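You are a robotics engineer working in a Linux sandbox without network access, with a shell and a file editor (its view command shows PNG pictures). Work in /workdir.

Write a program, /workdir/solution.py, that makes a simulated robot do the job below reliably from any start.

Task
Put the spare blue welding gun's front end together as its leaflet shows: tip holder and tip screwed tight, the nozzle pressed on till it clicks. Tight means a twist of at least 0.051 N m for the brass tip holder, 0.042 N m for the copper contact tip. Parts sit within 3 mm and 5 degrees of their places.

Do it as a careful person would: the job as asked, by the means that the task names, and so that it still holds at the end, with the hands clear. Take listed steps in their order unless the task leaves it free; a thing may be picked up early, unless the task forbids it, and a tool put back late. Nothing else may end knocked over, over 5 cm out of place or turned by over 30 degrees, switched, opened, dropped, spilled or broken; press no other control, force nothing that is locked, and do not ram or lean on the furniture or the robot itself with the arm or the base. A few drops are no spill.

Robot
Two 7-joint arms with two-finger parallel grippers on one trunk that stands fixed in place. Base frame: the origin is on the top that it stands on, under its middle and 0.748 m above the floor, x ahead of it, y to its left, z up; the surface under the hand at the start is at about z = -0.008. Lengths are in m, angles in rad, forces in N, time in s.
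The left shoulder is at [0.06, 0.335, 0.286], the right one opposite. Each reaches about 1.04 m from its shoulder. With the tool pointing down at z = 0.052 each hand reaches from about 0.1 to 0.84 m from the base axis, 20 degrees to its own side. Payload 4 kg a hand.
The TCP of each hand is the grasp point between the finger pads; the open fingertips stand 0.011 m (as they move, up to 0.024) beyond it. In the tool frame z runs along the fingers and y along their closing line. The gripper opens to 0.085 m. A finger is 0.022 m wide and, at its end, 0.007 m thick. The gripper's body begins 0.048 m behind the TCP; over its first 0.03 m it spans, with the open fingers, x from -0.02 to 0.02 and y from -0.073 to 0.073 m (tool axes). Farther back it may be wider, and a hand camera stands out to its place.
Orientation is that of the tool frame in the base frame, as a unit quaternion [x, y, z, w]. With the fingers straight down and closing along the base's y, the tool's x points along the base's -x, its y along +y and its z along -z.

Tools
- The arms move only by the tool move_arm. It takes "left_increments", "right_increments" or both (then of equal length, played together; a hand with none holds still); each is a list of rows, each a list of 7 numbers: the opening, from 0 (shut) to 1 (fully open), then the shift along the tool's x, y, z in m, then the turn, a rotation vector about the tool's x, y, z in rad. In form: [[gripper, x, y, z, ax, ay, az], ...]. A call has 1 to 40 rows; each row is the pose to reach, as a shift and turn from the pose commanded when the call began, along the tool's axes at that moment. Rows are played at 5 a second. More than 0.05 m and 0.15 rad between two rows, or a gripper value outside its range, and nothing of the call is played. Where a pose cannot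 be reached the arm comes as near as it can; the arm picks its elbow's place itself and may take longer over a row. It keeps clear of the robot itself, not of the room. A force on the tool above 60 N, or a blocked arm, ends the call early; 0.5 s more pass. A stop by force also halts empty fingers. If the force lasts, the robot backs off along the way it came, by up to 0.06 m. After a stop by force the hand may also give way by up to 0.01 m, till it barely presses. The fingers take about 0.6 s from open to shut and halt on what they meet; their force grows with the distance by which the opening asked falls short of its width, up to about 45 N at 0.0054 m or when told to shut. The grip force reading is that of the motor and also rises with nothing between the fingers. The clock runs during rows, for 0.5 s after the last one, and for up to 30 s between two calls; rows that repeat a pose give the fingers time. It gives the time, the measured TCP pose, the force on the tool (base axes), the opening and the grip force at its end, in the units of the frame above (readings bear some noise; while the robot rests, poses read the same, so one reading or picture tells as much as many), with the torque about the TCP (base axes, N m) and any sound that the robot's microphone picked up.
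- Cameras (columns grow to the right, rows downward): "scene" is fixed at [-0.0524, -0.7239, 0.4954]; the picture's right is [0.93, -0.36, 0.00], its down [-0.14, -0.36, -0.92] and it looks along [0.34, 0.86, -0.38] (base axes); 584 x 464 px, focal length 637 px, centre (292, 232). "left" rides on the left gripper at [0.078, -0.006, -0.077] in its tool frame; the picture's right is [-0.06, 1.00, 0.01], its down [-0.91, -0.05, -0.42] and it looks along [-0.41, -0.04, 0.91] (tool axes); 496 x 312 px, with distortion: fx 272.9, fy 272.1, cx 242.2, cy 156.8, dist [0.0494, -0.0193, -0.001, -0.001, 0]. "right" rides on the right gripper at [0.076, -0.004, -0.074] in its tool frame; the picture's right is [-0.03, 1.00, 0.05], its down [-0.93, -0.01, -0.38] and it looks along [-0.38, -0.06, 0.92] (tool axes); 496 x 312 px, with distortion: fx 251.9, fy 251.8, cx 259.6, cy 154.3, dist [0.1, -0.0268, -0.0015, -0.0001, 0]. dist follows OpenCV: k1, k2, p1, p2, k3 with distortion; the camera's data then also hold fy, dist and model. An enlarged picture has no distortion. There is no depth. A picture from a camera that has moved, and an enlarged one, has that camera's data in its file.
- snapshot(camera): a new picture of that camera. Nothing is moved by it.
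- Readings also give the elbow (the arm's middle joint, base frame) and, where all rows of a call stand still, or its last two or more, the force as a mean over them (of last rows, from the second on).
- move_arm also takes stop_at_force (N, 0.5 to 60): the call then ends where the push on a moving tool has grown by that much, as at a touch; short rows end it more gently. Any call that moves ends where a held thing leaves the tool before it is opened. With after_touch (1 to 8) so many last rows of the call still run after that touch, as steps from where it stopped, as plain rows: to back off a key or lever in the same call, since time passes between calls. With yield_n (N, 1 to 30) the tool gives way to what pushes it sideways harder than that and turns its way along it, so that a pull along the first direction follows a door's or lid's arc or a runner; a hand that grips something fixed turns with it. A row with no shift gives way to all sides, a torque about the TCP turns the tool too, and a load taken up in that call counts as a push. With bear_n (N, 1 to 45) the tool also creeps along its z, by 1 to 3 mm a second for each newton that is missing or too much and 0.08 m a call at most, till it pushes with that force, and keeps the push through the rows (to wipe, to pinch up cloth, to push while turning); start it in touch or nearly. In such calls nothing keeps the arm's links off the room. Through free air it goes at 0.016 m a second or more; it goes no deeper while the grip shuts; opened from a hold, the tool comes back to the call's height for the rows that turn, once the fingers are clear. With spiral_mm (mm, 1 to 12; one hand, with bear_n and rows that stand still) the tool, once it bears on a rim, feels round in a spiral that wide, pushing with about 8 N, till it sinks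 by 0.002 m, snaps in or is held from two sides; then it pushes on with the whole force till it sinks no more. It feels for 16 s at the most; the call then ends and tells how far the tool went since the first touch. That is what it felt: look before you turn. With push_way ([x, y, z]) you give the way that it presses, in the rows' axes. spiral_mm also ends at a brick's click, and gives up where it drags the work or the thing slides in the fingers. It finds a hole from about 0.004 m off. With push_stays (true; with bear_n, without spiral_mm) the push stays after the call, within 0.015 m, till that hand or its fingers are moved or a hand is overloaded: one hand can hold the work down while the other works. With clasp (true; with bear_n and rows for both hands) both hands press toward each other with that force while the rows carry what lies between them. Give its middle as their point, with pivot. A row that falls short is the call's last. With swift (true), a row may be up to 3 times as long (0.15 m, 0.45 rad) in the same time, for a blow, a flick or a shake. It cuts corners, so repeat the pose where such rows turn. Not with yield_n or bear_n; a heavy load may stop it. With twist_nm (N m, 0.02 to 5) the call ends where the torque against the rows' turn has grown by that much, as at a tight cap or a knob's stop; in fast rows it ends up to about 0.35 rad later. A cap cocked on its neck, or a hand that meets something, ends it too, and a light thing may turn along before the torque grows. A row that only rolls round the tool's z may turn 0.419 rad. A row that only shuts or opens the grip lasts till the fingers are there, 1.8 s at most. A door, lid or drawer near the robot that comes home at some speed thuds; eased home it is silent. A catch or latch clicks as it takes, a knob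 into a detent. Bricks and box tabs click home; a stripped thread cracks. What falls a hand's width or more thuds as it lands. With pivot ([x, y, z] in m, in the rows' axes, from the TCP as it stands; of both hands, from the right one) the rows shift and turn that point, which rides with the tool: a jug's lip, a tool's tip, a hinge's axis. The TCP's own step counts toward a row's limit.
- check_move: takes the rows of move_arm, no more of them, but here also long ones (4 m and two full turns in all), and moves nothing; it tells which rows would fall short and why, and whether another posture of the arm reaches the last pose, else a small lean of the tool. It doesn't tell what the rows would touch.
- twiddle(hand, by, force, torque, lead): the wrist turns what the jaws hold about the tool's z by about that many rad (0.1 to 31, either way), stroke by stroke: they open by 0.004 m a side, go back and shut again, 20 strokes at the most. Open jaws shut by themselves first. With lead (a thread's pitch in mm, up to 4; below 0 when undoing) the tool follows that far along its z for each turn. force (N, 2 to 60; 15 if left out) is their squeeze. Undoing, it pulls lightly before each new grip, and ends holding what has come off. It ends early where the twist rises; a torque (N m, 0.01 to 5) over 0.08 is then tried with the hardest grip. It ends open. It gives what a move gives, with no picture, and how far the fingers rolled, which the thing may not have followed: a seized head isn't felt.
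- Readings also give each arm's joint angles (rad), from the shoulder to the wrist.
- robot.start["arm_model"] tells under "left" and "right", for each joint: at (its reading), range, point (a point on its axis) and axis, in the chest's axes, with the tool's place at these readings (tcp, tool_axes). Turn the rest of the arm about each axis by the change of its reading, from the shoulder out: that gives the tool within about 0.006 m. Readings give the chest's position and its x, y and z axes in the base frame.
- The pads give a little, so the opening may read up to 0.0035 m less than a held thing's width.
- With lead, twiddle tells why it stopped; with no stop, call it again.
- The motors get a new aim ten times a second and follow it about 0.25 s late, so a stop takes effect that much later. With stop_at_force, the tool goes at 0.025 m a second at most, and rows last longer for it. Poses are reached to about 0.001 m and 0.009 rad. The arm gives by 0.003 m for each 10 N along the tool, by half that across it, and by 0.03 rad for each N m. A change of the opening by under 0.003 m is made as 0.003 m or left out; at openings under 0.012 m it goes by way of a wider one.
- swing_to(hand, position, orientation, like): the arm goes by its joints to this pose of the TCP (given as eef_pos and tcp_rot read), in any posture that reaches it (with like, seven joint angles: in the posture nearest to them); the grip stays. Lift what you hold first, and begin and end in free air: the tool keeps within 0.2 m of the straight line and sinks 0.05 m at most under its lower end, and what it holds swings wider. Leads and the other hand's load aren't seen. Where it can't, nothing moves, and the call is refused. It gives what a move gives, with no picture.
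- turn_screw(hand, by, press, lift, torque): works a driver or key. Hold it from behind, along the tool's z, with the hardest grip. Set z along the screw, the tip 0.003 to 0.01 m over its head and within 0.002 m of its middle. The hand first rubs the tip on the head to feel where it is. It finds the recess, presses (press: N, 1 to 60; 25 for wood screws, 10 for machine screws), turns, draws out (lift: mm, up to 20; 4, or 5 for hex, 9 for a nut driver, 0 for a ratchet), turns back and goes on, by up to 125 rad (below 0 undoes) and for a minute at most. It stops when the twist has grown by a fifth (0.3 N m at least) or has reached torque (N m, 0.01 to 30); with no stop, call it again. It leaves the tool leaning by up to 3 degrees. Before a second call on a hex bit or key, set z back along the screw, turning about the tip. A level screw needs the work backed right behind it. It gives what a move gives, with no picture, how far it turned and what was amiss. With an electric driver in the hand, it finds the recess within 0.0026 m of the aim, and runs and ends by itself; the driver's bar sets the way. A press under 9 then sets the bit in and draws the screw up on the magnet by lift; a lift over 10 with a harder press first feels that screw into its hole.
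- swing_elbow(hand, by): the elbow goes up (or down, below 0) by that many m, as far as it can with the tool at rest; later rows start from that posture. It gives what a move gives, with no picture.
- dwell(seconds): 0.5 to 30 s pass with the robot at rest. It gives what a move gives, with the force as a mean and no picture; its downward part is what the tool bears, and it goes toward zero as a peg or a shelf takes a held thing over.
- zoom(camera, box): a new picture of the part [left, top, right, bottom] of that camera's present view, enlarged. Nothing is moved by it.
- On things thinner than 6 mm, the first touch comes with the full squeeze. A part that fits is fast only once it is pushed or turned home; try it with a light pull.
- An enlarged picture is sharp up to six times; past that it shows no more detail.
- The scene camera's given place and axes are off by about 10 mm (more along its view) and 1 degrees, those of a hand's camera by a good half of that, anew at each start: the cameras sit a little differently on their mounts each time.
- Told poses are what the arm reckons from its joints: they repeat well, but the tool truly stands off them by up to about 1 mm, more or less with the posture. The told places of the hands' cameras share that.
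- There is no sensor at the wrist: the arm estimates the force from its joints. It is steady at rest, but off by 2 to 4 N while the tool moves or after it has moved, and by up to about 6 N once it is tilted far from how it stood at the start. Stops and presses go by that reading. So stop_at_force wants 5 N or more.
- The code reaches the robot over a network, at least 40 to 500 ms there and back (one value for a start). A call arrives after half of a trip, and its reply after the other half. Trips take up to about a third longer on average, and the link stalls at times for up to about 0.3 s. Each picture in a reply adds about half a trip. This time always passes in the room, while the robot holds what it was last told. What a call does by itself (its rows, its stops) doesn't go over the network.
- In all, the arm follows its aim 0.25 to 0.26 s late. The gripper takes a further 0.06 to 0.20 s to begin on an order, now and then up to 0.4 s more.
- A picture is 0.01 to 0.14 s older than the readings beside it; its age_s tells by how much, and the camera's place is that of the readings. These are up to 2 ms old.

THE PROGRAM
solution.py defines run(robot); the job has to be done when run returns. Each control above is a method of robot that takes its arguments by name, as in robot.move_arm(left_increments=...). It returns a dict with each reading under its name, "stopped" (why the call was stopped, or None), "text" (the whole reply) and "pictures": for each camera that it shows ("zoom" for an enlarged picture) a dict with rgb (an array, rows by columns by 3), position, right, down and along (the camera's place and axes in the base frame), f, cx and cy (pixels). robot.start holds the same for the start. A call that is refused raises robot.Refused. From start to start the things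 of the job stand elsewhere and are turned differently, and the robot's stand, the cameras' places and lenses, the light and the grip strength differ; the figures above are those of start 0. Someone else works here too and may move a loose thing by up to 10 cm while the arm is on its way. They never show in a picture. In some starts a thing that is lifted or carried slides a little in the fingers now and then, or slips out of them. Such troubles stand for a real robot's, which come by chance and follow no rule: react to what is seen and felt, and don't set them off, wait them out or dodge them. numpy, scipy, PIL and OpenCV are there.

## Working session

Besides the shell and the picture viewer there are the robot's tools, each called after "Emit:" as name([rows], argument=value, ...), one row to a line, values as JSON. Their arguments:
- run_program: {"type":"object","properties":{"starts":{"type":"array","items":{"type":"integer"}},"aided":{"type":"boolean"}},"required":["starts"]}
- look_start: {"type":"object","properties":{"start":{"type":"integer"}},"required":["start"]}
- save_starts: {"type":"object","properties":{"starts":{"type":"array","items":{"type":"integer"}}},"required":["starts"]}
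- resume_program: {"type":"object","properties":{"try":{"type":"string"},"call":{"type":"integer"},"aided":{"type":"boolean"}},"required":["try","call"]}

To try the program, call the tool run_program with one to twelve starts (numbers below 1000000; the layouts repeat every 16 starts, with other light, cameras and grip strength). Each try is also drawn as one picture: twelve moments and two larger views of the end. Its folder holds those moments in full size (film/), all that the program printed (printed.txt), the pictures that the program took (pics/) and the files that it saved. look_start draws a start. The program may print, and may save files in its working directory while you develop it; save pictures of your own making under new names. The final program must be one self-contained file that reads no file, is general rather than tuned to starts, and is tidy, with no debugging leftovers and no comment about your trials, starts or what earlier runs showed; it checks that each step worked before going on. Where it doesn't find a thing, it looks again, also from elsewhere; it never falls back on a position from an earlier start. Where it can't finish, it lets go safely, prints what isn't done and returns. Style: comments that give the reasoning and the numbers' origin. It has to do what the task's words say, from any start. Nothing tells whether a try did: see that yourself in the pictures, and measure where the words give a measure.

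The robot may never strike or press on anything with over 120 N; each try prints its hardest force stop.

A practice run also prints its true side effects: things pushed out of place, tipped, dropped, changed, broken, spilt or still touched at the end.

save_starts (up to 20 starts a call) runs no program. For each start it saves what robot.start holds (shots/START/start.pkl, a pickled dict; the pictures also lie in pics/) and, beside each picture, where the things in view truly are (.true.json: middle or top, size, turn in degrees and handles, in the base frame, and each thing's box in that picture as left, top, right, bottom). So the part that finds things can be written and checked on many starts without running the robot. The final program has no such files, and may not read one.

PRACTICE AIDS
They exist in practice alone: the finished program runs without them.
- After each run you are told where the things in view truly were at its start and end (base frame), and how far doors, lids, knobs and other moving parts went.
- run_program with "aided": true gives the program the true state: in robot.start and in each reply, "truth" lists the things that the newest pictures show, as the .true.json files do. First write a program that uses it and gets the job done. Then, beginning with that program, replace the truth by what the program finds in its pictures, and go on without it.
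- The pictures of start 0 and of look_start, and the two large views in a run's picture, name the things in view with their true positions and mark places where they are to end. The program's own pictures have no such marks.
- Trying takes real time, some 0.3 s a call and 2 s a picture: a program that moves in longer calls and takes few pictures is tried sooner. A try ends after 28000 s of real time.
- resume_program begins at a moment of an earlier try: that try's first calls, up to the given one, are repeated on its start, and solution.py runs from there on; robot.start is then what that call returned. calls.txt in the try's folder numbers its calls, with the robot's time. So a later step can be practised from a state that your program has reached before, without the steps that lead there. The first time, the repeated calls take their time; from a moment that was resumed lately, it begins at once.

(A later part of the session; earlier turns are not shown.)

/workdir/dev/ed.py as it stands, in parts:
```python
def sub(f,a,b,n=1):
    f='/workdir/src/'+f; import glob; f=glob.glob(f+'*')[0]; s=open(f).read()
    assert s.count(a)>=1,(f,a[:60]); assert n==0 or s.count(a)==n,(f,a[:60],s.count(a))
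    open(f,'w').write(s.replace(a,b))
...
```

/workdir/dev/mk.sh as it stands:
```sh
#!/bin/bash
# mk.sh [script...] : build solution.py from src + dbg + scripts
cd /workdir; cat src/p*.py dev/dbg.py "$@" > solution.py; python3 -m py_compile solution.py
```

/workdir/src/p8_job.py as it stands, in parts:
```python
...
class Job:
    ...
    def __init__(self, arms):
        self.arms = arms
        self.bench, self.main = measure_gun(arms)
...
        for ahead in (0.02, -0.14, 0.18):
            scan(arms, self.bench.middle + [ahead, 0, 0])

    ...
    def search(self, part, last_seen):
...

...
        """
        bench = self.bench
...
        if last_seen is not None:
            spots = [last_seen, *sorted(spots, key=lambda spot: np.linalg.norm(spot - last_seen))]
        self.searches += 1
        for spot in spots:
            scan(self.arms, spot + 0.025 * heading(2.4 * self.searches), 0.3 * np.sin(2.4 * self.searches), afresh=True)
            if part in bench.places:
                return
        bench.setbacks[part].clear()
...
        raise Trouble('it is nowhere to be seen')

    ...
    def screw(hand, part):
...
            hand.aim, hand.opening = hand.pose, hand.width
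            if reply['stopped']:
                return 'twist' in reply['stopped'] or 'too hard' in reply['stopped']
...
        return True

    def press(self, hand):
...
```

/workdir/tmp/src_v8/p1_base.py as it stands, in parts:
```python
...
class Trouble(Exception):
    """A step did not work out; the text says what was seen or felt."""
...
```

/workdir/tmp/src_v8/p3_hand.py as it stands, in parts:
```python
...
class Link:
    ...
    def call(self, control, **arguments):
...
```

```bash
cd /workdir && cat src/p8_job* dev/dbg.py dev/ed.py
```

```text
# ---------------------------------------------------------------- the job

SQUEEZE = 4 * MM       # the opening asked falls short of a part by this much: a grip of some 35 N
TOUCH = 10.0           # N; a guarded move ends at this force, well over the 4 N that the estimate is off by
LEEWAY = 1.8 * MM      # a part this near its seat counts as home; the task allows 3 mm


def sight_hold(part, view, pose, closing):
    """The pose of a held part in one view, or None. Between the pads it can only slide, or swivel round closing."""
    solid, middle = part.solid, pose.at(part.solid.height / 2)
    across = unit(np.cross(closing, middle - view.position))
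    middles = middle + grid(span(10, 0.25), span(0.3, 0.3), span(10, 2)) * MM @ [across, closing, np.cross(across, closing)]
    # A swivel looks much like a slide along the ray, so the likeliest few are each fitted before they are compared.
    seeds = sorted((best_pose(solid, [view], middles, [turn(swivel * closing) @ pose.axis], 0.25 * MM)
                    for swivel in span(0 if part.coiled else 0.25, 0.05)), key=lambda seed: -seed[1])
    if seeds[0][1] < 0.15:
        return None
    fits = [fit_solid(solid, [view], seed, (10 * MM,) * 3, 1e-6 if part.coiled else 0.05, flanks=False)[0]
            for seed in [pose] + [seed for seed, _ in seeds[:4]]]
    return max(fits, key=lambda fit: rim_score(solid, view, fit) * (1.15 if fit is fits[0] else 1))


class Job:
    """Takes the parts one by one from the bench to the gun."""

    def __init__(self, arms):
        self.arms = arms
        self.bench, self.main = measure_gun(arms)
        self.last_grasp, self.searches = None, 0
        for ahead in (0.02, -0.14, 0.18):
            scan(arms, self.bench.middle + [ahead, 0, 0])

    def fit(self, part):
        """Get one part onto the gun and home, starting over from wherever it is after each mishap."""
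        last_seen, on_neck = None, False
        for _ in range(12):
            try:
                self.let_go()
                if on_neck and part not in self.bench.places and self.drive_home(part):
                    break
                on_neck = False
                if part not in self.bench.places:
                    self.search(part, last_seen)
                hand, direct = self.pick_up(part)
                if direct:
                    on_neck, last_seen = True, self.bench.neck.foot
                    self.put_on_neck(hand, part)
                else:
                    self.set_down(hand, regrip=True)
            except Trouble as trouble:
                print(f'{part.name}: {trouble}')
                note('TROUBLE', part.name, trouble)
                last_seen = trouble.place if isinstance(trouble, Lost) else last_seen
        else:
            raise Trouble(f'the {part.name} could not be fitted')
        self.bench.loose.remove(part)
        self.bench.stack = stacked(self.bench.stack, part, part.seat)

    def let_go(self):
        for hand in self.arms.hands:
            if hand.load:
                self.set_down(hand)

    # -- looking

    def search(self, part, last_seen):
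        """Look for a part where it was last seen, then all round the gun, from other sides than before."""
        bench = self.bench
        spots = [bench.middle + [ahead, aside, 0] for aside in (0, 0.3, -0.3) for ahead in (0.04, -0.12, 0.2)]
        if last_seen is not None:
            spots = [last_seen, *sorted(spots, key=lambda spot: np.linalg.norm(spot - last_seen))]
        self.searches += 1
        for spot in spots:
            scan(self.arms, spot + 0.025 * heading(2.4 * self.searches), 0.3 * np.sin(2.4 * self.searches), afresh=True)
            if part in bench.places:
                return
        bench.setbacks[part].clear()
        raise Trouble('it is nowhere to be seen')

    def measure_part(self, hand, part):
        """Measure a loose part closely, with the arm in the posture in which it is about to take it."""
        bench, solid, pose = self.bench, part.solid, self.bench.places[part]
        middle = pose.at(solid.height / 2)
        views = self.arms.views_round(hand, middle, 28 * MM + solid.height / 4)
        found, score = refine(solid, views, pose, grid(span(5, 1), span(5, 1), span(6, 1.5)) * MM, 0.15)
        note('measure', part.name, score, (found.at(solid.height / 2) - middle) * 1e3, found.axis, truth_gap(part, found))
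        if score < 0.2:
            raise bench.give_up(part, 'it is no longer where it was seen')
        standing = abs(found.axis[2]) > 0.9999
        bench.places[part] = fit_solid(solid, views, found, tilt=1e-6 if standing else 0.02, size=0.005)[0]
        bench.rebase(part)
        if bench.board and bench.board.outside(middle) < 35 * MM:
            bench.board = bench.board.fitted(views)[0]
            bench.fit_pegs(views, 8 * MM, 0.4 * MM)
        if abs(bench.plate.outside(middle)) < 35 * MM:
            bench.plate = bench.plate.fitted(views)[0]
        note('fitted', truth_gap(part, bench.places[part]))

    @staticmethod
    def measure_hold(hand):
        """Look how the held part sits between the pads. Tells whether it has slid or swivelled."""
        (part, held), (position, rotation) = hand.load, hand.pose
        middle, pose = part.solid.height / 2, held.carried_by(position, rotation)
        sight = sight_hold(part, hand.look(pose.at(middle), 16 * MM + middle), pose, rotation[:, 1])
        if sight is None:
            note('hold', part.name, 'unseen', hold_gap(hand))
            return False
        sight = sight.seen_from(position, rotation)
        shift, swivel = (sight.at(middle) - held.at(middle)) * [1, 0, 1], np.arcsin(np.cross(held.axis, sight.axis)[1])
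        # One picture is good to 0.4 mm across its ray, 0.7 mm along it (the blurred spring: 2.5 mm) and 0.013 rad.
        ray = unit((held.at(middle) - hand.mount[0]) * [1, 0, 1])
        errors = np.cross(ray, shift)[1] / (0.4 * MM), ray @ shift / ((2.5 if part.coiled else 0.7) * MM), swivel / 0.013
        moved = np.abs(errors).max() > 3.5
        # If it hasn't moved, the three pictures from before the grip count for more.
        trust = 1 if moved else 0 if part.coiled else 0.25
        note('hold', part.name, shift * 1e3, swivel, hold_gap(hand))
        axis = turn([0, trust * swivel, 0]) @ held.axis
        hand.load = part, Pose(held.at(middle) + trust * shift - axis * middle, axis)
        if moved: note('slid', hold_gap(hand))
        return moved

    def measure_neck(self, hand):
        """The neck's pose as this arm, in its present posture, reckons it."""
        bench, stack = self.bench, self.bench.stack
        views = self.arms.views_round(hand, bench.neck.at(stack.height * 0.55), 15 * MM + 0.3 * stack.height)
        found, score = refine(stack, views, bench.neck, grid(span(4, 1), span(4, 1), span(3, 1)) * MM, 0)
        if score < 0.15:
            raise Trouble('the neck does not look as it should')
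        # The rings lie loose, up to a millimetre off centre, so only what stands out over them counts.
        rings = [part.seat + part.solid.height for part in bench.setbacks if part.reversible and part not in bench.loose]
        neck, _, support = fit_solid(stack, views, found, above=max(rings, default=-1.0) + 0.5 * MM)
        note('neck', score, support, (found.foot - bench.neck.foot) * 1e3, (neck.foot - bench.neck.foot) * 1e3)
        return neck

    def find_on_neck(self, hand, plumb, part):
        """Look at the neck from above. Gives the part's pose on it, or None if it isn't there."""
        neck, stack, solid = self.bench.neck, self.bench.stack, part.solid
        top = neck.at(stack.height + solid.height)
        # Leaning the tool brings the wrist nearer to the shoulder or farther off, where the reach calls for it.
        poses = [(top - rotation[:, 2] * 40 * MM, rotation)
                 for rotation in (tool_frame(azimuth_of(plumb[:, 0]), lean) for lean in (0, 0.2, -0.2, 0.4))]
        self.arms.travel(hand, *next((pose for pose in poses if hand.posture(*pose, 0.3) is not None), poses[0]))
        hand.move(opening=50 * MM)
        views = self.arms.views_round(hand, neck.at(part.seat + solid.height / 2 + 5 * MM), 25 * MM + solid.height / 4)
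        rises = np.arange(-3, (stack.height - part.seat) / MM + 1)
        pose, score = refine(solid, views, Pose(neck.at(part.seat), UP), grid(span(1, 1), span(1, 1), rises) * MM, 0.05)
        bare, clad = (best_pose(whole, views, neck.at(whole.height / 2) + grid(*[span(1.6, 0.4)] * 3) * MM, [UP], 0.3 * MM)[1]
                      for whole in (stack, stacked(stack, part, (pose.foot - neck.foot)[2])))
        note('on neck', part.name, score, clad - bare, 'excess', ((pose.foot - neck.foot)[2] - part.seat) * 1e3, pose.axis, truth_gap(part, pose))
        # Some of the stack's own edges may pass for the part's, but then the whole fits worse with it than without.
        return pose if score + clad - bare > 0.18 else None

    # -- handling

    def pick_up(self, part):
        """Grip a loose part and lift it. Gives the hand, and whether that grip serves at the neck."""
        arms, bench = self.arms, self.bench
        grasp = plan_grasp(arms, part, bench.places[part], [self.main, arms.other(self.main)])
        for _ in range(3):
            if grasp is None:
                raise bench.give_up(part, 'there is no room for the fingers round it')
            hand, rotation = grasp.hand, grasp.rotation
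            arms.travel(hand, grasp.hover(part), rotation, opening=grasp.opening)
            self.measure_part(hand, part)
            grasp = plan_grasp(arms, part, bench.places[part], [hand, arms.other(hand)], settled=rotation)
            if grasp and grasp.hand is hand and np.linalg.norm(turn_vector(rotation.T @ grasp.rotation)) < 0.3:
                break
        else:
            raise bench.give_up(part, 'no grip bears a closer look')
        hover = grasp.hover(part)
        hand.move(hover, grasp.rotation, opening=grasp.opening)
        stopped = hand.move(grasp.position, step=5 * MM, hold=2, stop_at_force=TOUCH)['stopped']
        if stopped or np.linalg.norm(hand.pose[0] - grasp.position) > 2 * MM:
            hand.move(hover, grasp.rotation)
            hand.denied.append((hover, grasp.rotation))
            raise bench.give_up(part, 'something is in the way of the fingers')
        hand.move(opening=grasp.width - SQUEEZE, hold=5)
        # The pads give by a millimetre or two.
        if not grasp.width - 2.6 * MM < hand.width < grasp.breadth + 1 * MM:
            hand.move(opening=grasp.opening, hold=4)
            hand.move(hover)
            raise bench.give_up(part, 'the fingers did not close on it')
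        bench.lift(part)
        self.last_grasp = grasp
        held = grasp.pose.seen_from(*hand.pose)
        # The pads have centred it between them and turned it flat against them.
        axis = unit(held.axis * ([0, 1, 0] if abs(held.axis[1]) > 0.7 else [1, 0, 1]))
        hand.load = part, Pose(held.at(part.solid.height / 2) * [1, 0, 1] - axis * part.solid.height / 2, axis)
        hand.move(grasp.position + UP * LIFT, step=6 * MM)
        # A part that has wedged askew can still be carried to a better place.
        return hand, grasp.direct and hand.width < grasp.width + 1 * MM

    def set_down(self, hand, regrip=False):
        """Put the held part on bare bench; with regrip, where a grip for the neck can be had."""
        part, held = hand.load
        hands = [self.main, self.arms.other(self.main)]
        for position, rotation in free_places(self.arms, hand):
            grasp = regrip and plan_grasp(self.arms, part, held.carried_by(position, rotation), hands)
            if not regrip or grasp and grasp.direct:
                break
        else:
            position, rotation = self.last_grasp.position, self.last_grasp.rotation
        self.arms.travel(hand, position + UP * 25 * MM, rotation)
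        self.lower(hand, position - UP * 1 * MM)
        self.bench.places[part] = held.carried_by(position, rotation)
        self.release(hand, part.solid.height + 15 * MM)

    @staticmethod
    def lower(hand, position):
        """Go down to a place or to a touch. Tells whether it got there."""
        return not hand.move(position, step=4 * MM, hold=2, stop_at_force=TOUCH)['stopped']

    @staticmethod
    def release(hand, rise):
        hand.load = None
        hand.move(opening=hand.width + 2.5 * CLEARANCE, hold=5)
        hand.move(hand.aim[0] + UP * rise, step=10 * MM)

    def put_on_neck(self, hand, part):
        """Thread the held part onto the neck as far as it goes by itself, and let go."""
        arms, bench = self.arms, self.bench
        for attempt in range(3):
            azimuth = plan_mounting(arms, hand, part, hand.load[1])[1]
            if azimuth is None:
                raise Trouble('in this grip it cannot be brought to the neck')
            rotation = tool_frame(azimuth, upright_lean(hand.load[1].axis))
            arms.travel(hand, viewing_place(bench.neck, bench.stack, rotation, bulk(hand, 0, hand.load)[-1, 4]), rotation)
            neck = self.measure_neck(hand)
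            self.measure_hold(hand)
            for _ in range(3):
                held = hand.load[1]
                rotation = tool_frame(azimuth, upright_lean(held.axis))
                base = neck.foot - rotation @ held.foot
                goal, gate = release_height(part, held), base + UP * (bench.stack.height + 10 * MM)
                if hand.aim[0][2] < gate[2]:
                    hand.move([*hand.aim[0][:2], gate[2]], rotation, hold=0)
                hand.move(gate, rotation, step=15 * MM, hold=2)
                if not self.measure_hold(hand):
                    break
            arms.link.sounds = ''
            self.lower(hand, base + UP * (goal - 0.5 * MM))
            # A thread has to be met. Any other part can't fall off once the neck is well inside it.
            enough = goal + 2 * MM if part.pitch else bench.stack.height - max(8 * MM, 0.45 * part.solid.height)
            if attempt and (hand.pose[0] - base)[2] > enough:
                hand.move(bear_n=TOUCH, spiral_mm=2.5, push_way=(-UP @ rotation).tolist(), hold=3)
            note('lowered', part.name, 'short', ((hand.pose[0] - base)[2] - goal) * 1e3, truth_gap(part, held.carried_by(*hand.pose)))
            # Lower than its seat, it has gone down beside the neck or slid in the fingers.
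            if goal - 3 * MM < (hand.pose[0] - base)[2] <= enough:
                # Let go of, the nozzle would lean; so it is pressed on at once, if it is held from above.
                if part.clicks and rotation[2, 2] < -0.95:
                    self.press(hand)
                self.release(hand, bench.stack.height + part.solid.height - part.seat - pad_reach(held))
                return
            hand.move(gate, rotation, step=6 * MM)
        raise Trouble('it does not go onto the neck')

    def drive_home(self, part):
        """Screw or press a part that rests on the neck till it is seen to be home. False if it isn't there."""
        neck, height, tight = self.bench.neck, part.solid.height, False
        width = 2 * part.solid.radius_at(np.mean(part.flank))
        for _ in range(4):
            hand, plumb = plan_overhead(self.arms, part.seat + part.proud + height + 35 * MM)
            pose = self.find_on_neck(hand, plumb, part)
            if pose is None:
                return False
            rest = (pose.foot - neck.foot)[2]
            if rest < part.seat + LEEWAY and (tight if part.pitch else self.clicked() or not part.clicks):
                return True
            if pose.axis[2] < 0.999 and not part.pitch:
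                # Pads that close along its lean set it straight.
                swivel = (azimuth_of(pose.axis) - azimuth_of(plumb[:, 0])) % np.pi - np.pi / 2
                plumb = turn(UP * swivel) @ plumb
            hand.move(pose.foot + UP * (height + 32 * MM), plumb, opening=width + 2 * CLEARANCE + 0.2 * height, hold=4)
            depth = max(part.keep + 3 * MM, part.flank[1] - 20 * MM, 3 * MM)
            if not self.lower(hand, pose.foot + UP * (depth + fingertip(width))):
                raise Trouble('the fingers do not get round it on the neck')
            if part.pitch:
                tight = self.screw(hand, part)
            elif part.clicks:
                self.press(hand)
            else:
                hand.move(opening=width - SQUEEZE, hold=5)
                self.lower(hand, hand.aim[0] - UP * (rest - part.seat))
            self.release(hand, height + 10 * MM)
        raise Trouble('it does not go home')

    @staticmethod
    def screw(hand, part):
        """Turn the part between the fingers. Tells whether the twist rose as it does when a thread is tight."""
        for _ in range(3):
            reply = hand.link.call('twiddle', hand=hand.name, by=31, lead=part.pitch, torque=part.torque)
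            hand.aim, hand.opening = hand.pose, hand.width
            if reply['stopped']:
                return 'twist' in reply['stopped'] or 'too hard' in reply['stopped']
        return False

    def press(self, hand):
        """Push the nozzle down harder and harder till it clicks. If the pads slide on it, the palm takes over."""
        hand.move(opening=0.0, hold=5)
        down = (-UP @ hand.aim[1]).tolist()
        for force in (20, 32, 45):
            hand.move(bear_n=force, push_way=down, hold=12)
            if self.clicked():
                return
        # A fit may take 42 N, and the arm's estimate may be 6 N over the truth.
        hand.move(hand.aim[0] - UP * 30 * MM, step=1 * MM, stop_at_force=52)

    def clicked(self):
        return 'snap' in self.arms.link.sounds or 'click' in self.arms.link.sounds


def run(robot):
    arms, job = Arms(robot), None
    try:
        job = Job(arms)
        for part in list(job.bench.loose):
            job.fit(part)
            print(f'{part.name}: in place')
    except Trouble as trouble:
        left = arms.bench.loose if arms.bench else KIT
        print(f'Stopped: {trouble}. Not done: {", ".join(part.name for part in left)}.')
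    try:
        if job:
            job.let_go()
        for hand in list(arms.at_work):
            arms.withdraw(hand)
    except Trouble as trouble:
        print(f'The hands could not be taken clear: {trouble}.')

# ---- dev only
import pickle, sys, time
np.set_printoptions(suppress=True,linewidth=170,precision=4)
TRUTH={}; NPIC=[0]; LOG=open('log.txt','w')
def note(*a):
    print('  #',*[round(float(x),4) if isinstance(x,(float,np.floating)) else x for x in a],file=LOG,flush=True)
_look=Hand.look
def _look2(self,target,reach,**k):
    v=_look(self,target,reach,**k); NPIC[0]+=1; v.n=NPIC[0]
    pickle.dump(dict(rgb=v.rgb,f=v.f,cx=v.centre[0]+.5,cy=v.centre[1]+.5,position=v.position,rotation=v.rotation,grey=v.grey,tool=self.pose,width=self.width,hand=self.name,told=self.told_mount,mount=self.mount,target=target,truth=dict(TRUTH),who=sys._getframe(1).f_code.co_name),open(f'v{v.n:03d}.pkl','wb'))
    return v
Hand.look=_look2
class Spy:
    def __init__(s,r): s.r=r; s.start=r.start; s.Refused=r.Refused; s.n=0; s.note(r.start)
    def note(s,o):
        for t in o.get('truth') or []:
            TRUTH[t['name'].split()[-1]]=dict(t,n=s.n); TRUTH[t['name']+str(np.round(t['centre'][:2],2))]=t
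    def __getattr__(s,k):
        def f(**kw):
            s.n+=1
            try: o=getattr(s.r,k)(**kw)
            except s.r.Refused as e: print(s.n,k,'REFUSED',e,file=LOG,flush=True); raise
            s.note(o)
            h=kw.get('hand') or kw.get('camera') or ('left' if 'left_increments' in kw else 'right')
            fr=sys._getframe(1); who=[]
            while fr and len(who)<2:
                if fr.f_code.co_name not in('call','move','swing','look','_look2'): who.append(fr.f_code.co_name)
                fr=fr.f_back
            who='<'.join(who)
            x={a:b for a,b in kw.items() if a not in('left_increments','right_increments','hand','camera','like','orientation','position','box','push_way')}
            extra={a:b for a,b in o.items() if not a.startswith(('left_','right_','chest','stopped')) and a not in('text','truth','pictures','time') and b is not None and 'joints allow' not in a}
            if 'time' in o and h in HANDS:
                H=HANDS[h]; q=H.posture(np.array(o[h+'_eef_pos']),Rotation.from_quat(o[h+'_tcp_rot']).as_matrix(),-1)
                d=9 if q is None else np.linalg.norm(H.forward(q)[2][3]-o[h+'_elbow'])
                if d>.06: extra['DRIFT']=(round(float(d),2),o[h+'_elbow'][2],o[h+'_joint angles'])
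            if 'time' in o: print(s.n,o['time'],k[:5],h[0],who,x or '',[round(c*1e3,1) for c in o[h+'_eef_pos']],'F',o[h+'_force'],'w',round(o[h+'_width']*1e3,1),(o['stopped'] or '')[:75],str(extra or '')[:200],file=LOG,flush=True)
            else: print(s.n,k,h[0],who,'v%d'%(NPIC[0]+1) if k=='zoom' else o['text'][:150],file=LOG,flush=True)
            return o
        return f

def truth_gap(part,pose):
    t=TRUTH.get(part.name.split()[-1])
    return '' if t is None else f"gap {((pose.at(part.solid.height/2)-t['centre'])*1e3).round(1)} tilt {t['tilt']}"
_run=run
def run(robot):
    t0=time.process_time()
    try: _run(Spy(robot))
    finally: print('cpu',round(time.process_time()-t0),'pics',NPIC[0])
_pg=plan_grasp; NPG=[0]
def plan_grasp(arms,part,pose,hands,settled=None):
    B=arms.bench; NPG[0]+=1; sl=lambda s: s and (s.top,s.azimuth,s.half); parts=list(B.setbacks)
    pickle.dump(dict(neck=B.neck.foot,scale=B.scale,back=B.backward,places={parts.index(p):(q.foot,q.axis) for p,q in B.places.items()},board=sl(B.board),plate=sl(B.plate),clutter=B.clutter,seen=B.seen,
        stack=(B.stack.outer,B.stack.bore),part=parts.index(part),pose=(pose.foot,pose.axis),hands=[h.name for h in hands],mounts={h.name:h.mount for h in hands},settled=settled),open(f'g{NPG[0]:02d}.pkl','wb'))
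    t=time.process_time(); g=_pg(arms,part,pose,hands,settled); note('plan',NPG[0],g is not None,time.process_time()-t); return g
def hold_gap(hand):
    part,held=hand.load; t=TRUTH.get(part.name.split()[-1])
    return '' if t is None else f"toolgap {((held.at(part.solid.height/2)-(t['centre']-hand.pose[0])@hand.pose[1])*1e3).round(1)} tilt {t['tilt']}"

HANDS={}; _hi=Hand.__init__
def _hi2(self,link,name): _hi(self,link,name); HANDS[name]=self
Hand.__init__=_hi2
def sub(f,a,b,n=1):
    f='/workdir/src/'+f; import glob; f=glob.glob(f+'*')[0]; s=open(f).read()
    assert s.count(a)>=1,(f,a[:60]); assert n==0 or s.count(a)==n,(f,a[:60],s.count(a))
    open(f,'w').write(s.replace(a,b))
def between(f,a,b,new):
    """replace from a up to (not incl.) b"""
    import glob; f=glob.glob('/workdir/src/'+f+'*')[0]; s=open(f).read()
    i=s.index(a); j=s.index(b,i+1) if b else len(s)
    open(f,'w').write(s[:i]+new+s[j:])
```

```bash
cd /workdir && cp -r src tmp/src_v8 && cat > tmp/e1.py <<'EOF'
exec(open('/workdir/dev/ed.py').read())
sub('p8','''        for _ in range(3):
            reply = hand.link.call('twiddle', hand=hand.name, by=31, lead=part.pitch, torque=part.torque)
            hand.aim, hand.opening = hand.pose, hand.width
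            if reply['stopped']:
                return 'twist' in reply['stopped'] or 'too hard' in reply['stopped']
        return False
''','''        for squeeze in (15, 15, 45):
            reply = hand.link.call('twiddle', hand=hand.name, by=31, force=squeeze, lead=part.pitch, torque=part.torque)
            hand.aim, hand.opening = hand.pose, hand.width
            if reply['stopped']:
                return 'twist' in reply['stopped'] or 'too hard' in reply['stopped']
        # That was three times the thread's length. If the part is home, the pads have slid on it at their hardest grip.
        return True
''')
sub('p8','''        """Turn the part between the fingers. Tells whether the twist rose as it does when a thread is tight."""''',
'''        """Turn the part between the fingers till it is tight. Tells whether it felt so."""''')
sub('p8','''        spots = [bench.middle + [ahead, aside, 0] for aside in (0, 0.3, -0.3) for ahead in (0.04, -0.12, 0.2)]
''','''        asides = (0, 0.3, -0.3, 0.55, -0.55) if part is self.missing else (0, 0.3, -0.3)
        spots = [bench.middle + [ahead, aside, 0] for aside in asides for ahead in (0.04, -0.12, 0.2)]
''')
sub('p8','''        bench.setbacks[part].clear()
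        raise Trouble('it is nowhere to be seen')''','''        bench.setbacks[part].clear()
        self.missing = part
        raise Trouble('it is nowhere to be seen')''')
sub('p8','''self.last_grasp, self.searches = None, 0''','''self.last_grasp, self.missing, self.searches = None, None, 0''')
sub('p8','''"""Look for a part where it was last seen, then all round the gun, from other sides than before."""''',
'''"""Look for a part where it was last seen, then all round the gun; farther out if that was in vain before.

        Each search stands 2.4 rad farther round than the last, so that no two see the bench from the same side.
        """''')
EOF
python3 tmp/e1.py && dev/mk.sh
```

```text
(no output)
```

Emit:
run_program(starts=[99,131,129,135,141,128,132,133,139,136,130,134], aided=true)

```text
start 99: the program ran to its end; ended at 1324 s after 534 calls; force stops 0; side effects: none; picture: runs/041_start99/film.png
truly, at the start (base frame, m): black heat shield middle [0.366, -0.359, 0.015], turned -103.0 degrees; red insulator middle [0.385, -0.199, -0.001], turned -134.0 degrees; nozzle spring middle [0.191, -0.359, 0.0], turned -120.0 degrees; white gas diffuser middle [0.333, -0.208, 0.002], turned -86.0 degrees; brass tip holder middle [0.317, -0.315, 0.022], turned 140.0 degrees; copper contact tip middle [0.309, -0.352, 0.016], turned -86.0 degrees; gas nozzle middle [0.358, -0.296, 0.05], turned 101.0 degrees; welding gun leaflet middle [0.579, -0.183, 0.133], turned -94.0 degrees; long steel rib middle [0.318, -0.531, 0.025], turned -86.0 degrees; long steel rib middle [0.354, -0.529, 0.025], turned -86.0 degrees; long steel rib middle [0.283, -0.534, 0.025], turned -86.0 degrees; long steel rib middle [0.247, -0.536, 0.025],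 turned -86.0 degrees; long rib comb middle [0.3, -0.532, 0.005], turned -86.0 degrees; hand guard middle [0.279, 0.058, -0.001], turned -40.0 degrees; black leg insert middle [0.428, -0.49, 0.003], turned -86.0 degrees; black leg insert middle [0.423, -0.418, 0.003], turned -86.0 degrees
truly, at the end (base frame, m): black heat shield middle [0.272, -0.17, 0.121], turned 16.0 degrees; red insulator middle [0.272, -0.17, 0.135], turned 84.0 degrees; copper contact tip middle [0.272, -0.17, 0.195], turned -103.0 degrees; gas nozzle middle [0.272, -0.17, 0.172], turned 105.0 degrees; long steel rib middle [0.247, -0.536, 0.025], turned -86.0 degrees; long steel rib middle [0.283, -0.534, 0.025], turned -86.0 degrees; long steel rib middle [0.318, -0.531, 0.025], turned -86.0 degrees; long steel rib middle [0.354, -0.529, 0.025], turned -86.0 degrees; long rib comb middle [0.3, -0.532, 0.005], turned -86.0 degrees
heat shield: in place
insulator: it slipped out of the fingers
insulator: in place
spring: in place
tip holder: in place
diffuser: in place
contact tip: in place
nozzle: in place
cpu 206 pics 147

start 131: the program ran to its end; ended at 1185 s after 491 calls; force stops 0; side effects: none; picture: runs/041_start131/film.png
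truly, at the start (base frame, m): black heat shield middle [0.366, -0.359, 0.015], turned -103.0 degrees; red insulator middle [0.385, -0.199, -0.001], turned -134.0 degrees; nozzle spring middle [0.191, -0.359, 0.0], turned -120.0 degrees; white gas diffuser middle [0.333, -0.193, 0.002], turned -111.0 degrees; brass tip holder middle [0.317, -0.315, 0.022], turned 140.0 degrees; copper contact tip middle [0.309, -0.352, 0.016], turned -86.0 degrees; gas nozzle middle [0.358, -0.296, 0.05], turned 101.0 degrees; long steel rib middle [0.354, -0.529, 0.025], turned -86.0 degrees; black leg insert middle [0.442, -0.644, 0.003], turned -65.0 degrees; black leg insert middle [0.433, -0.562, 0.003], turned -86.0 degrees; long steel rib middle [0.318, -0.531, 0.025], turned -86.0 degrees; long steel rib middle [0.283, -0.534, 0.025], turned -86.0 degrees; black leg insert middle [0.428, -0.49, 0.003], turned -86.0 degrees; long steel rib middle [0.247, -0.536, 0.025], turned -86.0 degrees; long rib comb middle [0.3, -0.532, 0.005], turned -86.0 degrees; welding table leaflet middle [0.63, -0.789, 0.133], turned -80.0 degrees
truly, at the end (base frame, m): black heat shield middle [0.272, -0.17, 0.121], turned 18.0 degrees; red insulator middle [0.272, -0.171, 0.135], turned -59.0 degrees; white gas diffuser middle [0.272, -0.171, 0.171], turned 167.0 degrees; brass tip holder middle [0.272, -0.17, 0.171], turned 55.0 degrees; copper contact tip middle [0.272, -0.17, 0.195], turned -99.0 degrees; gas nozzle middle [0.272, -0.17, 0.172], turned 105.0 degrees; long steel rib middle [0.247, -0.536, 0.025], turned -86.0 degrees; long steel rib middle [0.283, -0.534, 0.025], turned -86.0 degrees; long steel rib middle [0.318, -0.531, 0.025], turned -86.0 degrees; long steel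 rib middle [0.354, -0.529, 0.025], turned -86.0 degrees; long rib comb middle [0.3, -0.532, 0.005], turned -86.0 degrees
heat shield: in place
insulator: in place
spring: in place
tip holder: in place
diffuser: in place
contact tip: it slipped out of the fingers
contact tip: in place
nozzle: in place
cpu 138 pics 141

start 129: the program ran to its end; ended at 906 s after 440 calls; force stops 0; side effects: none; picture: runs/041_start129/film.png
truly, at the start (base frame, m): black heat shield middle [0.16, 0.026, 0.0], turned 7.0 degrees; red insulator middle [0.383, 0.031, -0.001], turned -95.0 degrees; nozzle spring middle [0.171, 0.065, -0.001], turned -12.0 degrees; white gas diffuser middle [0.232, 0.116, 0.002], turned 160.0 degrees; brass tip holder middle [0.269, 0.009, 0.021], turned -94.0 degrees; copper contact tip middle [0.287, -0.03, 0.015], turned -93.0 degrees; gas nozzle middle [0.341, 0.019, 0.048], turned 82.0 degrees; welding gun leaflet middle [0.557, 0.095, 0.122], turned -88.0 degrees; black leg insert middle [0.397, -0.099, 0.002], turned -104.0 degrees; gun parts board middle [0.29, 0.021, 0.008], turned -93.0 degrees; long steel rib middle [0.312, -0.212, 0.025], turned -93.0 degrees; black leg insert middle [0.419, -0.189, 0.002], turned -118.0 degrees; long steel rib middle [0.275, -0.21, 0.025], turned -93.0 degrees; long steel rib middle [0.239, -0.208, 0.025], turned -93.0 degrees; long steel rib middle [0.203, -0.206, 0.025], turned -93.0 degrees; long rib comb middle [0.257, -0.209, 0.005], turned -93.0 degrees
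truly, at the end (base frame, m): black heat shield middle [0.272, 0.156, 0.117], turned 8.0 degrees; red insulator middle [0.272, 0.156, 0.13], turned 139.0 degrees; nozzle spring middle [0.272, 0.156, 0.143], turned -30.0 degrees; white gas diffuser middle [0.272, 0.156, 0.165], turned -89.0 degrees; brass tip holder middle [0.272, 0.156, 0.165], turned -20.0 degrees; copper contact tip middle [0.272, 0.156, 0.188], turned 91.0 degrees; gas nozzle middle [0.272, 0.156, 0.166], turned 104.0 degrees; dumbbell grip middle [0.325, 0.581, 0.046], turned -88.0 degrees; rusty dumbbell disc middle [0.269, 0.728, 0.007], turned -107.0 degrees; timing sprocket middle [0.189, 0.594, 0.005], turned -55.0 degrees
heat shield: in place
insulator: in place
spring: in place
tip holder: in place
diffuser: in place
contact tip: in place
nozzle: in place
cpu 92 pics 129

start 135: the program ran to its end; ended at 1077 s after 583 calls; force stops 0; side effects: none; picture: runs/041_start135/film.png
truly, at the start (base frame, m): black heat shield middle [0.233, -0.057, 0.017], turned 34.0 degrees; red insulator middle [0.219, 0.016, 0.001], turned 158.0 degrees; nozzle spring middle [0.339, -0.035, 0.016], turned 120.0 degrees; white gas diffuser middle [0.259, 0.011, 0.004], turned -5.0 degrees; brass tip holder middle [0.267, -0.088, 0.024], turned 111.0 degrees; copper contact tip middle [0.264, -0.14, 0.018], turned -94.0 degrees; gas nozzle middle [0.32, -0.091, 0.052], turned 118.0 degrees; black leg insert middle [0.387, -0.217, 0.005], turned -120.0 degrees; black leg insert middle [0.364, -0.293, 0.005], turned -94.0 degrees; welding gun leaflet middle [0.546, 0.053, 0.135], turned -86.0 degrees; black leg insert middle [0.359, -0.364, 0.005], turned -94.0 degrees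; long steel rib middle [0.286, -0.321, 0.027], turned -94.0 degrees; long steel rib middle [0.25, -0.319, 0.027], turned -94.0 degrees; black leg insert middle [0.371, -0.463, 0.005], turned -107.0 degrees; long steel rib middle [0.213, -0.317, 0.027], turned -94.0 degrees; hand guard middle [0.351, 0.312, 0.001], turned -105.0 degrees
truly, at the end (base frame, m): black heat shield middle [0.252, 0.046, 0.122], turned 46.0 degrees; nozzle spring middle [0.252, 0.046, 0.149], turned 9.0 degrees; white gas diffuser middle [0.251, 0.045, 0.172], turned -74.0 degrees; brass tip holder middle [0.251, 0.045, 0.172], turned 76.0 degrees; copper contact tip middle [0.251, 0.045, 0.196], turned 43.0 degrees; gas nozzle middle [0.252, 0.045, 0.172], turned 114.0 degrees; slotted steel plate middle [0.225, -0.635, -0.002], turned -96.0 degrees; dumbbell grip middle [0.341, 0.452, 0.051], turned -76.0 degrees; welding table leaflet middle [0.522, -0.62, 0.135], turned -93.0 degrees
heat shield: in place
insulator: in place
spring: in place
tip holder: it slipped out of the fingers
tip holder: in place
diffuser: in place
contact tip: in place
nozzle: in place
cpu 156 pics 193

start 141: the program ran to its end; ended at 968 s after 442 calls; force stops 0; side effects: none; picture: runs/041_start141/film.png
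truly, at the start (base frame, m): black heat shield middle [0.132, -0.086, 0.005], turned -115.0 degrees; red insulator middle [0.194, 0.078, 0.004], turned 25.0 degrees; nozzle spring middle [0.374, -0.036, 0.004], turned 130.0 degrees; white gas diffuser middle [0.161, 0.018, 0.007], turned -83.0 degrees; brass tip holder middle [0.277, -0.029, 0.027], turned -4.0 degrees; copper contact tip middle [0.282, -0.066, 0.021], turned -91.0 degrees; gas nozzle middle [0.337, -0.013, 0.056], turned 179.0 degrees; black leg insert middle [0.405, -0.13, 0.006], turned -63.0 degrees; black leg insert middle [0.405, -0.225, 0.006], turned -74.0 degrees; long steel rib middle [0.297, -0.254, 0.026], turned -93.0 degrees; long steel rib middle [0.264, -0.252, 0.026], turned -93.0 degrees; black leg insert middle [0.364, -0.295, 0.006], turned -92.0 degrees; welding gun leaflet middle [0.593, 0.177, 0.129], turned -87.0 degrees; long steel rib middle [0.231, -0.25, 0.026], turned -93.0 degrees; gun parts board middle [0.283, -0.012, 0.013], turned -91.0 degrees; long rib comb middle [0.248, -0.251, 0.009], turned -93.0 degrees
truly, at the end (base frame, m): black heat shield middle [0.264, 0.111, 0.128], turned -89.0 degrees; nozzle spring middle [0.264, 0.11, 0.156], turned -167.0 degrees; white gas diffuser middle [0.264, 0.111, 0.179], turned -47.0 degrees; brass tip holder middle [0.264, 0.11, 0.179], turned -119.0 degrees; copper contact tip middle [0.264, 0.11, 0.203], turned 67.0 degrees; gas nozzle middle [0.264, 0.111, 0.179], turned -169.0 degrees; rusty dumbbell disc middle [0.282, 0.687, 0.013], turned -96.0 degrees; dumbbell grip middle [0.36, 0.531, 0.047], turned -125.0 degrees; slotted steel plate middle [0.289, -0.553, 0.0], turned -99.0 degrees
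heat shield: in place
insulator: in place
spring: in place
tip holder: in place
diffuser: in place
contact tip: in place
nozzle: in place
cpu 104 pics 133

start 128: the program ran to its end; ended at 1542 s after 1097 calls; force stops 0; side effects: none; picture: runs/041_start128/film.png
truly, at the start (base frame, m): black heat shield middle [0.387, -0.038, 0.013], turned 73.0 degrees; red insulator middle [0.224, -0.095, -0.002], turned 117.0 degrees; nozzle spring middle [0.193, -0.014, -0.001], turned 146.0 degrees; white gas diffuser middle [0.432, -0.125, 0.002], turned -10.0 degrees; brass tip holder middle [0.303, -0.12, 0.014], turned 37.0 degrees; copper contact tip middle [0.327, -0.152, 0.014], turned -84.0 degrees; gas nozzle middle [0.372, -0.098, 0.046], turned 149.0 degrees; welding gun leaflet middle [0.586, 0.111, 0.135], turned -83.0 degrees; long steel rib middle [0.341, -0.329, 0.024], turned -84.0 degrees; long steel rib middle [0.305, -0.333, 0.024], turned -84.0 degrees; long steel rib middle [0.376, -0.326, 0.024], turned -84.0 degrees; long steel rib middle [0.269, -0.337, 0.024], turned -84.0 degrees; gun parts board middle [0.323, -0.103, 0.007], turned -84.0 degrees; black leg insert middle [0.472, -0.185, 0.002], turned -117.0 degrees; long rib comb middle [0.323, -0.331, 0.005], turned -84.0 degrees; black leg insert middle [0.511, -0.267, 0.002], turned -54.0 degrees
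truly, at the end (base frame, m): black heat shield middle [0.279, 0.034, 0.112], turned -46.0 degrees; red insulator middle [0.279, 0.034, 0.125], turned 57.0 degrees; white gas diffuser middle [0.432, -0.125, 0.002], turned -10.0 degrees; brass tip holder middle [0.303, -0.12, 0.014], turned 37.0 degrees; copper contact tip middle [0.327, -0.152, 0.014], turned -84.0 degrees; gas nozzle middle [0.372, -0.098, 0.046], turned 149.0 degrees; rusty dumbbell disc middle [0.219, 0.597, 0.008], turned -129.0 degrees; slotted steel plate middle [0.348, -0.622, -0.005], turned -82.0 degrees; dumbbell grip middle [0.269, 0.43, 0.048], turned -44.0 degrees; dumbbell leaflet middle [0.528, 0.611, 0.135], turned -84.0 degrees
heat shield: it does not go home
heat shield: it does not go home
heat shield: it does not go home
heat shield: in place
insulator: it does not go home
insulator: it does not go home
insulator: it does not go home
insulator: it does not go home
insulator: it does not go home
insulator: it does not go home
insulator: it does not go home
insulator: it does not go home
insulator: it does not go home
insulator: it does not go home
insulator: it does not go home
Stopped: the insulator could not be fitted. Not done: insulator, spring, tip holder, diffuser, contact tip, nozzle.
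cpu 81 pics 230

start 132: the program ran to its end; ended at 922 s after 438 calls; force stops 0; side effects: none; picture: runs/041_start132/film.png
truly, at the start (base frame, m): black heat shield middle [0.121, -0.01, 0.005], turned -160.0 degrees; red insulator middle [0.141, 0.055, 0.004], turned -94.0 degrees; nozzle spring middle [0.346, 0.014, 0.018], turned -98.0 degrees; white gas diffuser middle [0.1, -0.089, 0.008], turned 90.0 degrees; brass tip holder middle [0.293, -0.031, 0.019], turned 89.0 degrees; copper contact tip middle [0.327, -0.086, 0.02], turned -65.0 degrees; gas nozzle middle [0.36, -0.043, 0.051], turned 122.0 degrees; welding gun leaflet middle [0.543, -0.005, 0.138], turned -93.0 degrees; black leg insert middle [0.338, -0.168, 0.007], turned -103.0 degrees; black leg insert middle [0.375, -0.277, 0.007], turned -71.0 degrees; gun parts board middle [0.306, -0.041, 0.013], turned -65.0 degrees; black leg insert middle [0.386, -0.346, 0.007], turned -66.0 degrees; long steel rib middle [0.247, -0.318, 0.026], turned -89.0 degrees; hand guard middle [0.262, 0.31, 0.003], turned -93.0 degrees; long steel rib middle [0.215, -0.319, 0.026], turned -89.0 degrees; thick brass washer middle [0.193, 0.274, 0.002], turned -93.0 degrees
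truly, at the end (base frame, m): black heat shield middle [0.232, 0.058, 0.118], turned -90.0 degrees; nozzle spring middle [0.232, 0.058, 0.143], turned -157.0 degrees; white gas diffuser middle [0.232, 0.059, 0.164], turned 87.0 degrees; brass tip holder middle [0.232, 0.058, 0.164], turned 153.0 degrees; copper contact tip middle [0.232, 0.058, 0.187], turned 71.0 degrees; gas nozzle middle [0.232, 0.059, 0.165], turned 139.0 degrees; rusty dumbbell disc middle [0.29, 0.594, 0.012], turned -44.0 degrees; slotted steel plate middle [0.229, -0.611, 0.001], turned -92.0 degrees; dumbbell grip middle [0.314, 0.458, 0.052], turned -99.0 degrees; welding table leaflet middle [0.511, -0.613, 0.138], turned -93.0 degrees
heat shield: in place
insulator: in place
spring: in place
tip holder: in place
diffuser: in place
contact tip: in place
nozzle: in place
cpu 102 pics 128

start 133: the program ran to its end; ended at 1276 s after 651 calls; force stops 0; side effects: none; picture: runs/041_start133/film.png
truly, at the start (base frame, m): black heat shield middle [0.256, 0.236, -0.001], turned -76.0 degrees; red insulator middle [0.154, 0.238, -0.002], turned -42.0 degrees; white gas diffuser middle [0.345, 0.042, 0.002], turned 35.0 degrees; brass tip holder middle [0.236, 0.124, 0.013], turned 33.0 degrees; gas nozzle middle [0.285, 0.103, 0.047], turned 9.0 degrees; welding gun leaflet middle [0.446, 0.313, 0.124], turned -96.0 degrees; black leg insert middle [0.411, 0.011, 0.001], turned -33.0 degrees; hand guard middle [0.249, 0.449, -0.003], turned -105.0 degrees; black leg insert middle [0.42, -0.078, 0.001], turned -71.0 degrees; gun parts board middle [0.234, 0.102, 0.007], turned -89.0 degrees; long steel rib middle [0.288, -0.127, 0.022], turned -86.0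 degrees; long steel rib middle [0.254, -0.129, 0.022], turned -86.0 degrees; dumbbell leaflet middle [0.463, 0.794, 0.124], turned -73.0 degrees; long steel rib middle [0.219, -0.132, 0.022], turned -86.0 degrees; black leg insert middle [0.427, -0.149, 0.001], turned -67.0 degrees; long steel rib middle [0.185, -0.134, 0.022], turned -86.0 degrees
truly, at the end (base frame, m): black heat shield middle [0.204, 0.234, 0.115], turned -55.0 degrees; white gas diffuser middle [0.204, 0.235, 0.163], turned -173.0 degrees; brass tip holder middle [0.204, 0.234, 0.163], turned 32.0 degrees; copper contact tip middle [0.204, 0.234, 0.186], turned 71.0 degrees; gas nozzle middle [0.204, 0.235, 0.164], turned 26.0 degrees; dumbbell leaflet middle [0.463, 0.794, 0.124], turned -73.0 degrees
heat shield: in place
insulator: in place
spring: in place
tip holder: the fingers did not close on it
tip holder: it is nowhere to be seen
tip holder: in place
diffuser: in place
contact tip: in place
nozzle: in place
cpu 235 pics 218

start 139: the program ran to its end; ended at 1262 s after 521 calls; force stops 0; side effects: none; picture: runs/041_start139/film.png
truly, at the start (base frame, m): black heat shield middle [0.233, -0.01, -0.002], turned -10.0 degrees; red insulator middle [0.23, 0.034, -0.003], turned -85.0 degrees; nozzle spring middle [0.377, -0.189, -0.002], turned -6.0 degrees; white gas diffuser middle [0.197, -0.174, 0.001], turned -104.0 degrees; brass tip holder middle [0.333, -0.114, 0.013], turned -127.0 degrees; copper contact tip middle [0.318, -0.134, 0.014], turned -94.0 degrees; gas nozzle middle [0.372, -0.085, 0.047], turned -128.0 degrees; welding gun leaflet middle [0.576, 0.017, 0.116], turned -97.0 degrees; black leg insert middle [0.423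, -0.215, 0.0], turned -94.0 degrees; black leg insert middle [0.418, -0.287, 0.0], turned -94.0 degrees; long steel rib middle [0.339, -0.316, 0.022], turned -94.0 degrees; black leg insert middle [0.423, -0.367, 0.0], turned -93.0 degrees; long steel rib middle [0.304, -0.313, 0.022], turned -94.0 degrees; long steel rib middle [0.269, -0.311, 0.022], turned -94.0 degrees; black leg insert middle [0.414, -0.439, 0.0], turned -95.0 degrees; long rib comb middle [0.286, -0.312, 0.003], turned -94.0 degrees
truly, at the end (base frame, m): black heat shield middle [0.304, 0.052, 0.117], turned -131.0 degrees; nozzle spring middle [0.304, 0.052, 0.144], turned 19.0 degrees; white gas diffuser middle [0.304, 0.052, 0.166], turned -123.0 degrees; brass tip holder middle [0.304, 0.052, 0.166], turned -31.0 degrees; copper contact tip middle [0.304, 0.052, 0.189], turned 157.0 degrees; gas nozzle middle [0.304, 0.052, 0.166], turned 122.0 degrees; slotted steel plate middle [0.253, -0.601, -0.006], turned -99.0 degrees
heat shield: in place
insulator: in place
spring: in place
tip holder: in place
diffuser: in place
contact tip: in place
nozzle: in place
cpu 199 pics 152

start 136: the program ran to its end; ended at 1075 s after 481 calls; force stops 0; side effects: none; picture: runs/041_start136/film.png
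truly, at the start (base frame, m): black heat shield middle [0.481, 0.028, 0.009], turned -88.0 degrees; red insulator middle [0.274, 0.251, 0.003], turned 80.0 degrees; nozzle spring middle [0.244, 0.056, 0.003], turned 69.0 degrees; white gas diffuser middle [0.381, 0.208, 0.007], turned -1.0 degrees; brass tip holder middle [0.377, 0.087, 0.024], turned 146.0 degrees; copper contact tip middle [0.391, 0.047, 0.019], turned -93.0 degrees; gas nozzle middle [0.442, 0.093, 0.05], turned -149.0 degrees; welding gun leaflet middle [0.644, 0.307, 0.125], turned -97.0 degrees; hand guard middle [0.415, 0.449, 0.003], turned -43.0 degrees; dumbbell grip middle [0.376, 0.604, 0.052], turned -95.0 degrees; thick brass washer middle [0.263, 0.475, 0.002], turned -146.0 degrees; long steel rib middle [0.277, -0.089, 0.027], turned -40.0 degrees; long steel rib middle [0.255, -0.115, 0.027], turned -40.0 degrees; black leg insert middle [0.445, -0.025, 0.006], turned -96.0 degrees; black leg insert middle [0.458, -0.097, 0.006], turned -75.0 degrees; hand guard middle [0.445, 0.592, 0.003], turned -59.0 degrees
truly, at the end (base frame, m): black heat shield middle [0.338, 0.251, 0.115], turned -37.0 degrees; white gas diffuser middle [0.338, 0.251, 0.161], turned -11.0 degrees; brass tip holder middle [0.338, 0.251, 0.161], turned -165.0 degrees; copper contact tip middle [0.338, 0.251, 0.183], turned -4.0 degrees; gas nozzle middle [0.339, 0.251, 0.161], turned -137.0 degrees; dumbbell grip middle [0.376, 0.604, 0.052], turned -95.0 degrees; timing sprocket middle [0.249, 0.657, 0.009], turned -153.0 degrees; timing sprocket middle [0.298, 0.583, 0.009], turned -114.0 degrees
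heat shield: it is no longer where it was seen
heat shield: in place
insulator: in place
spring: in place
tip holder: in place
diffuser: in place
contact tip: in place
nozzle: in place
cpu 149 pics 146

start 130: the program ran to its end; ended at 1399 s after 797 calls; force stops 0; side effects: none; picture: runs/041_start130/film.png
truly, at the start (base frame, m): black heat shield middle [0.417, -0.163, 0.007], turned 166.0 degrees; red insulator middle [0.337, 0.017, 0.006], turned -5.0 degrees; nozzle spring middle [0.34, -0.189, 0.007], turned 25.0 degrees; white gas diffuser middle [0.209, -0.182, 0.01], turned 33.0 degrees; brass tip holder middle [0.316, -0.123, 0.028], turned -4.0 degrees; copper contact tip middle [0.319, -0.154, 0.022], turned -85.0 degrees; gas nozzle middle [0.364, -0.101, 0.054], turned -5.0 degrees; long steel rib middle [0.38, -0.342, 0.03], turned -90.0 degrees; black leg insert middle [0.48, -0.445, 0.01], turned -92.0 degrees; black leg insert middle [0.446, -0.365, 0.01], turned -85.0 degrees; long steel rib middle [0.346, -0.342, 0.03], turned -90.0 degrees; black leg insert middle [0.467, -0.291, 0.01], turned -72.0 degrees; long steel rib middle [0.312, -0.341, 0.03], turned -90.0 degrees; welding table leaflet middle [0.644, -0.596, 0.122], turned -92.0 degrees; long steel rib middle [0.279, -0.341, 0.03], turned -90.0 degrees; long rib comb middle [0.329, -0.341, 0.012], turned -90.0 degrees
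truly, at the end (base frame, m): black heat shield middle [0.417, -0.163, 0.007], turned 166.0 degrees; red insulator middle [0.337, 0.017, 0.006], turned -5.0 degrees; nozzle spring middle [0.34, -0.189, 0.007], turned 25.0 degrees; white gas diffuser middle [0.209, -0.182, 0.01], turned 33.0 degrees; brass tip holder middle [0.316, -0.123, 0.028], turned -4.0 degrees; copper contact tip middle [0.319, -0.154, 0.022], turned -85.0 degrees; gas nozzle middle [0.364, -0.101, 0.054], turned -5.0 degrees; rusty dumbbell disc middle [0.22, 0.617, 0.016], turned -61.0 degrees; dumbbell grip middle [0.312, 0.477, 0.054], turned -138.0 degrees; slotted steel plate middle [0.312, -0.638, 0.003], turned -82.0 degrees
heat shield: there is no room for the fingers round it
heat shield: it is nowhere to be seen
heat shield: there is no room for the fingers round it
heat shield: it is no longer where it was seen
heat shield: there is no room for the fingers round it
heat shield: there is no room for the fingers round it
heat shield: there is no room for the fingers round it
heat shield: it is no longer where it was seen
heat shield: it is no longer where it was seen
heat shield: it is no longer where it was seen
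heat shield: it is no longer where it was seen
heat shield: it is no longer where it was seen
Stopped: the heat shield could not be fitted. Not done: heat shield, insulator, spring, tip holder, diffuser, contact tip, nozzle.
cpu 640 pics 396

start 134: the program ran to its end; ended at 1065 s after 542 calls; force stops 0; side effects: none; picture: runs/041_start134/film.png
truly, at the start (base frame, m): black heat shield middle [0.199, 0.246, -0.001], turned 109.0 degrees; nozzle spring middle [0.395, 0.208, -0.001], turned 169.0 degrees; white gas diffuser middle [0.152, 0.26, 0.002], turned -91.0 degrees; brass tip holder middle [0.278, 0.133, 0.02], turned -15.0 degrees; copper contact tip middle [0.272, 0.105, 0.014], turned -84.0 degrees; gas nozzle middle [0.315, 0.159, 0.046], turned -127.0 degrees; long steel rib middle [0.335, -0.066, 0.024], turned -84.0 degrees; long steel rib middle [0.3, -0.07, 0.024], turned -84.0 degrees; black leg insert middle [0.446, 0.051, 0.002], turned -60.0 degrees; long steel rib middle [0.264, -0.074, 0.024], turned -84.0 degrees; black leg insert middle [0.475, -0.033, 0.002], turned -92.0 degrees; black leg insert middle [0.415, -0.096, 0.002], turned -84.0 degrees; long steel rib middle [0.229, -0.077, 0.024], turned -84.0 degrees; long rib comb middle [0.282, -0.072, 0.005], turned -84.0 degrees; gun parts board middle [0.267, 0.154, 0.007], turned -84.0 degrees; hand guard middle [0.272, 0.654, -0.002], turned -95.0 degrees
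truly, at the end (base frame, m): black heat shield middle [0.237, 0.293, 0.112], turned 156.0 degrees; nozzle spring middle [0.238, 0.294, 0.137], turned -169.0 degrees; white gas diffuser middle [0.238, 0.294, 0.158], turned -67.0 degrees; brass tip holder middle [0.238, 0.294, 0.158], turned 166.0 degrees; copper contact tip middle [0.238, 0.294, 0.181], turned 103.0 degrees; gas nozzle middle [0.238, 0.294, 0.159], turned -113.0 degrees; dumbbell grip middle [0.161, 0.721, 0.044], turned -97.0 degrees; hand guard middle [0.272, 0.654, -0.002], turned -95.0 degrees; timing sprocket middle [0.126, 0.551, 0.004], turned -138.0 degrees; timing sprocket middle [0.072, 0.717, 0.004], turned -29.0 degrees
heat shield: in place
insulator: in place
spring: it is no longer where it was seen
spring: in place
tip holder: in place
diffuser: in place
contact tip: in place
nozzle: in place
cpu 161 pics 174
```

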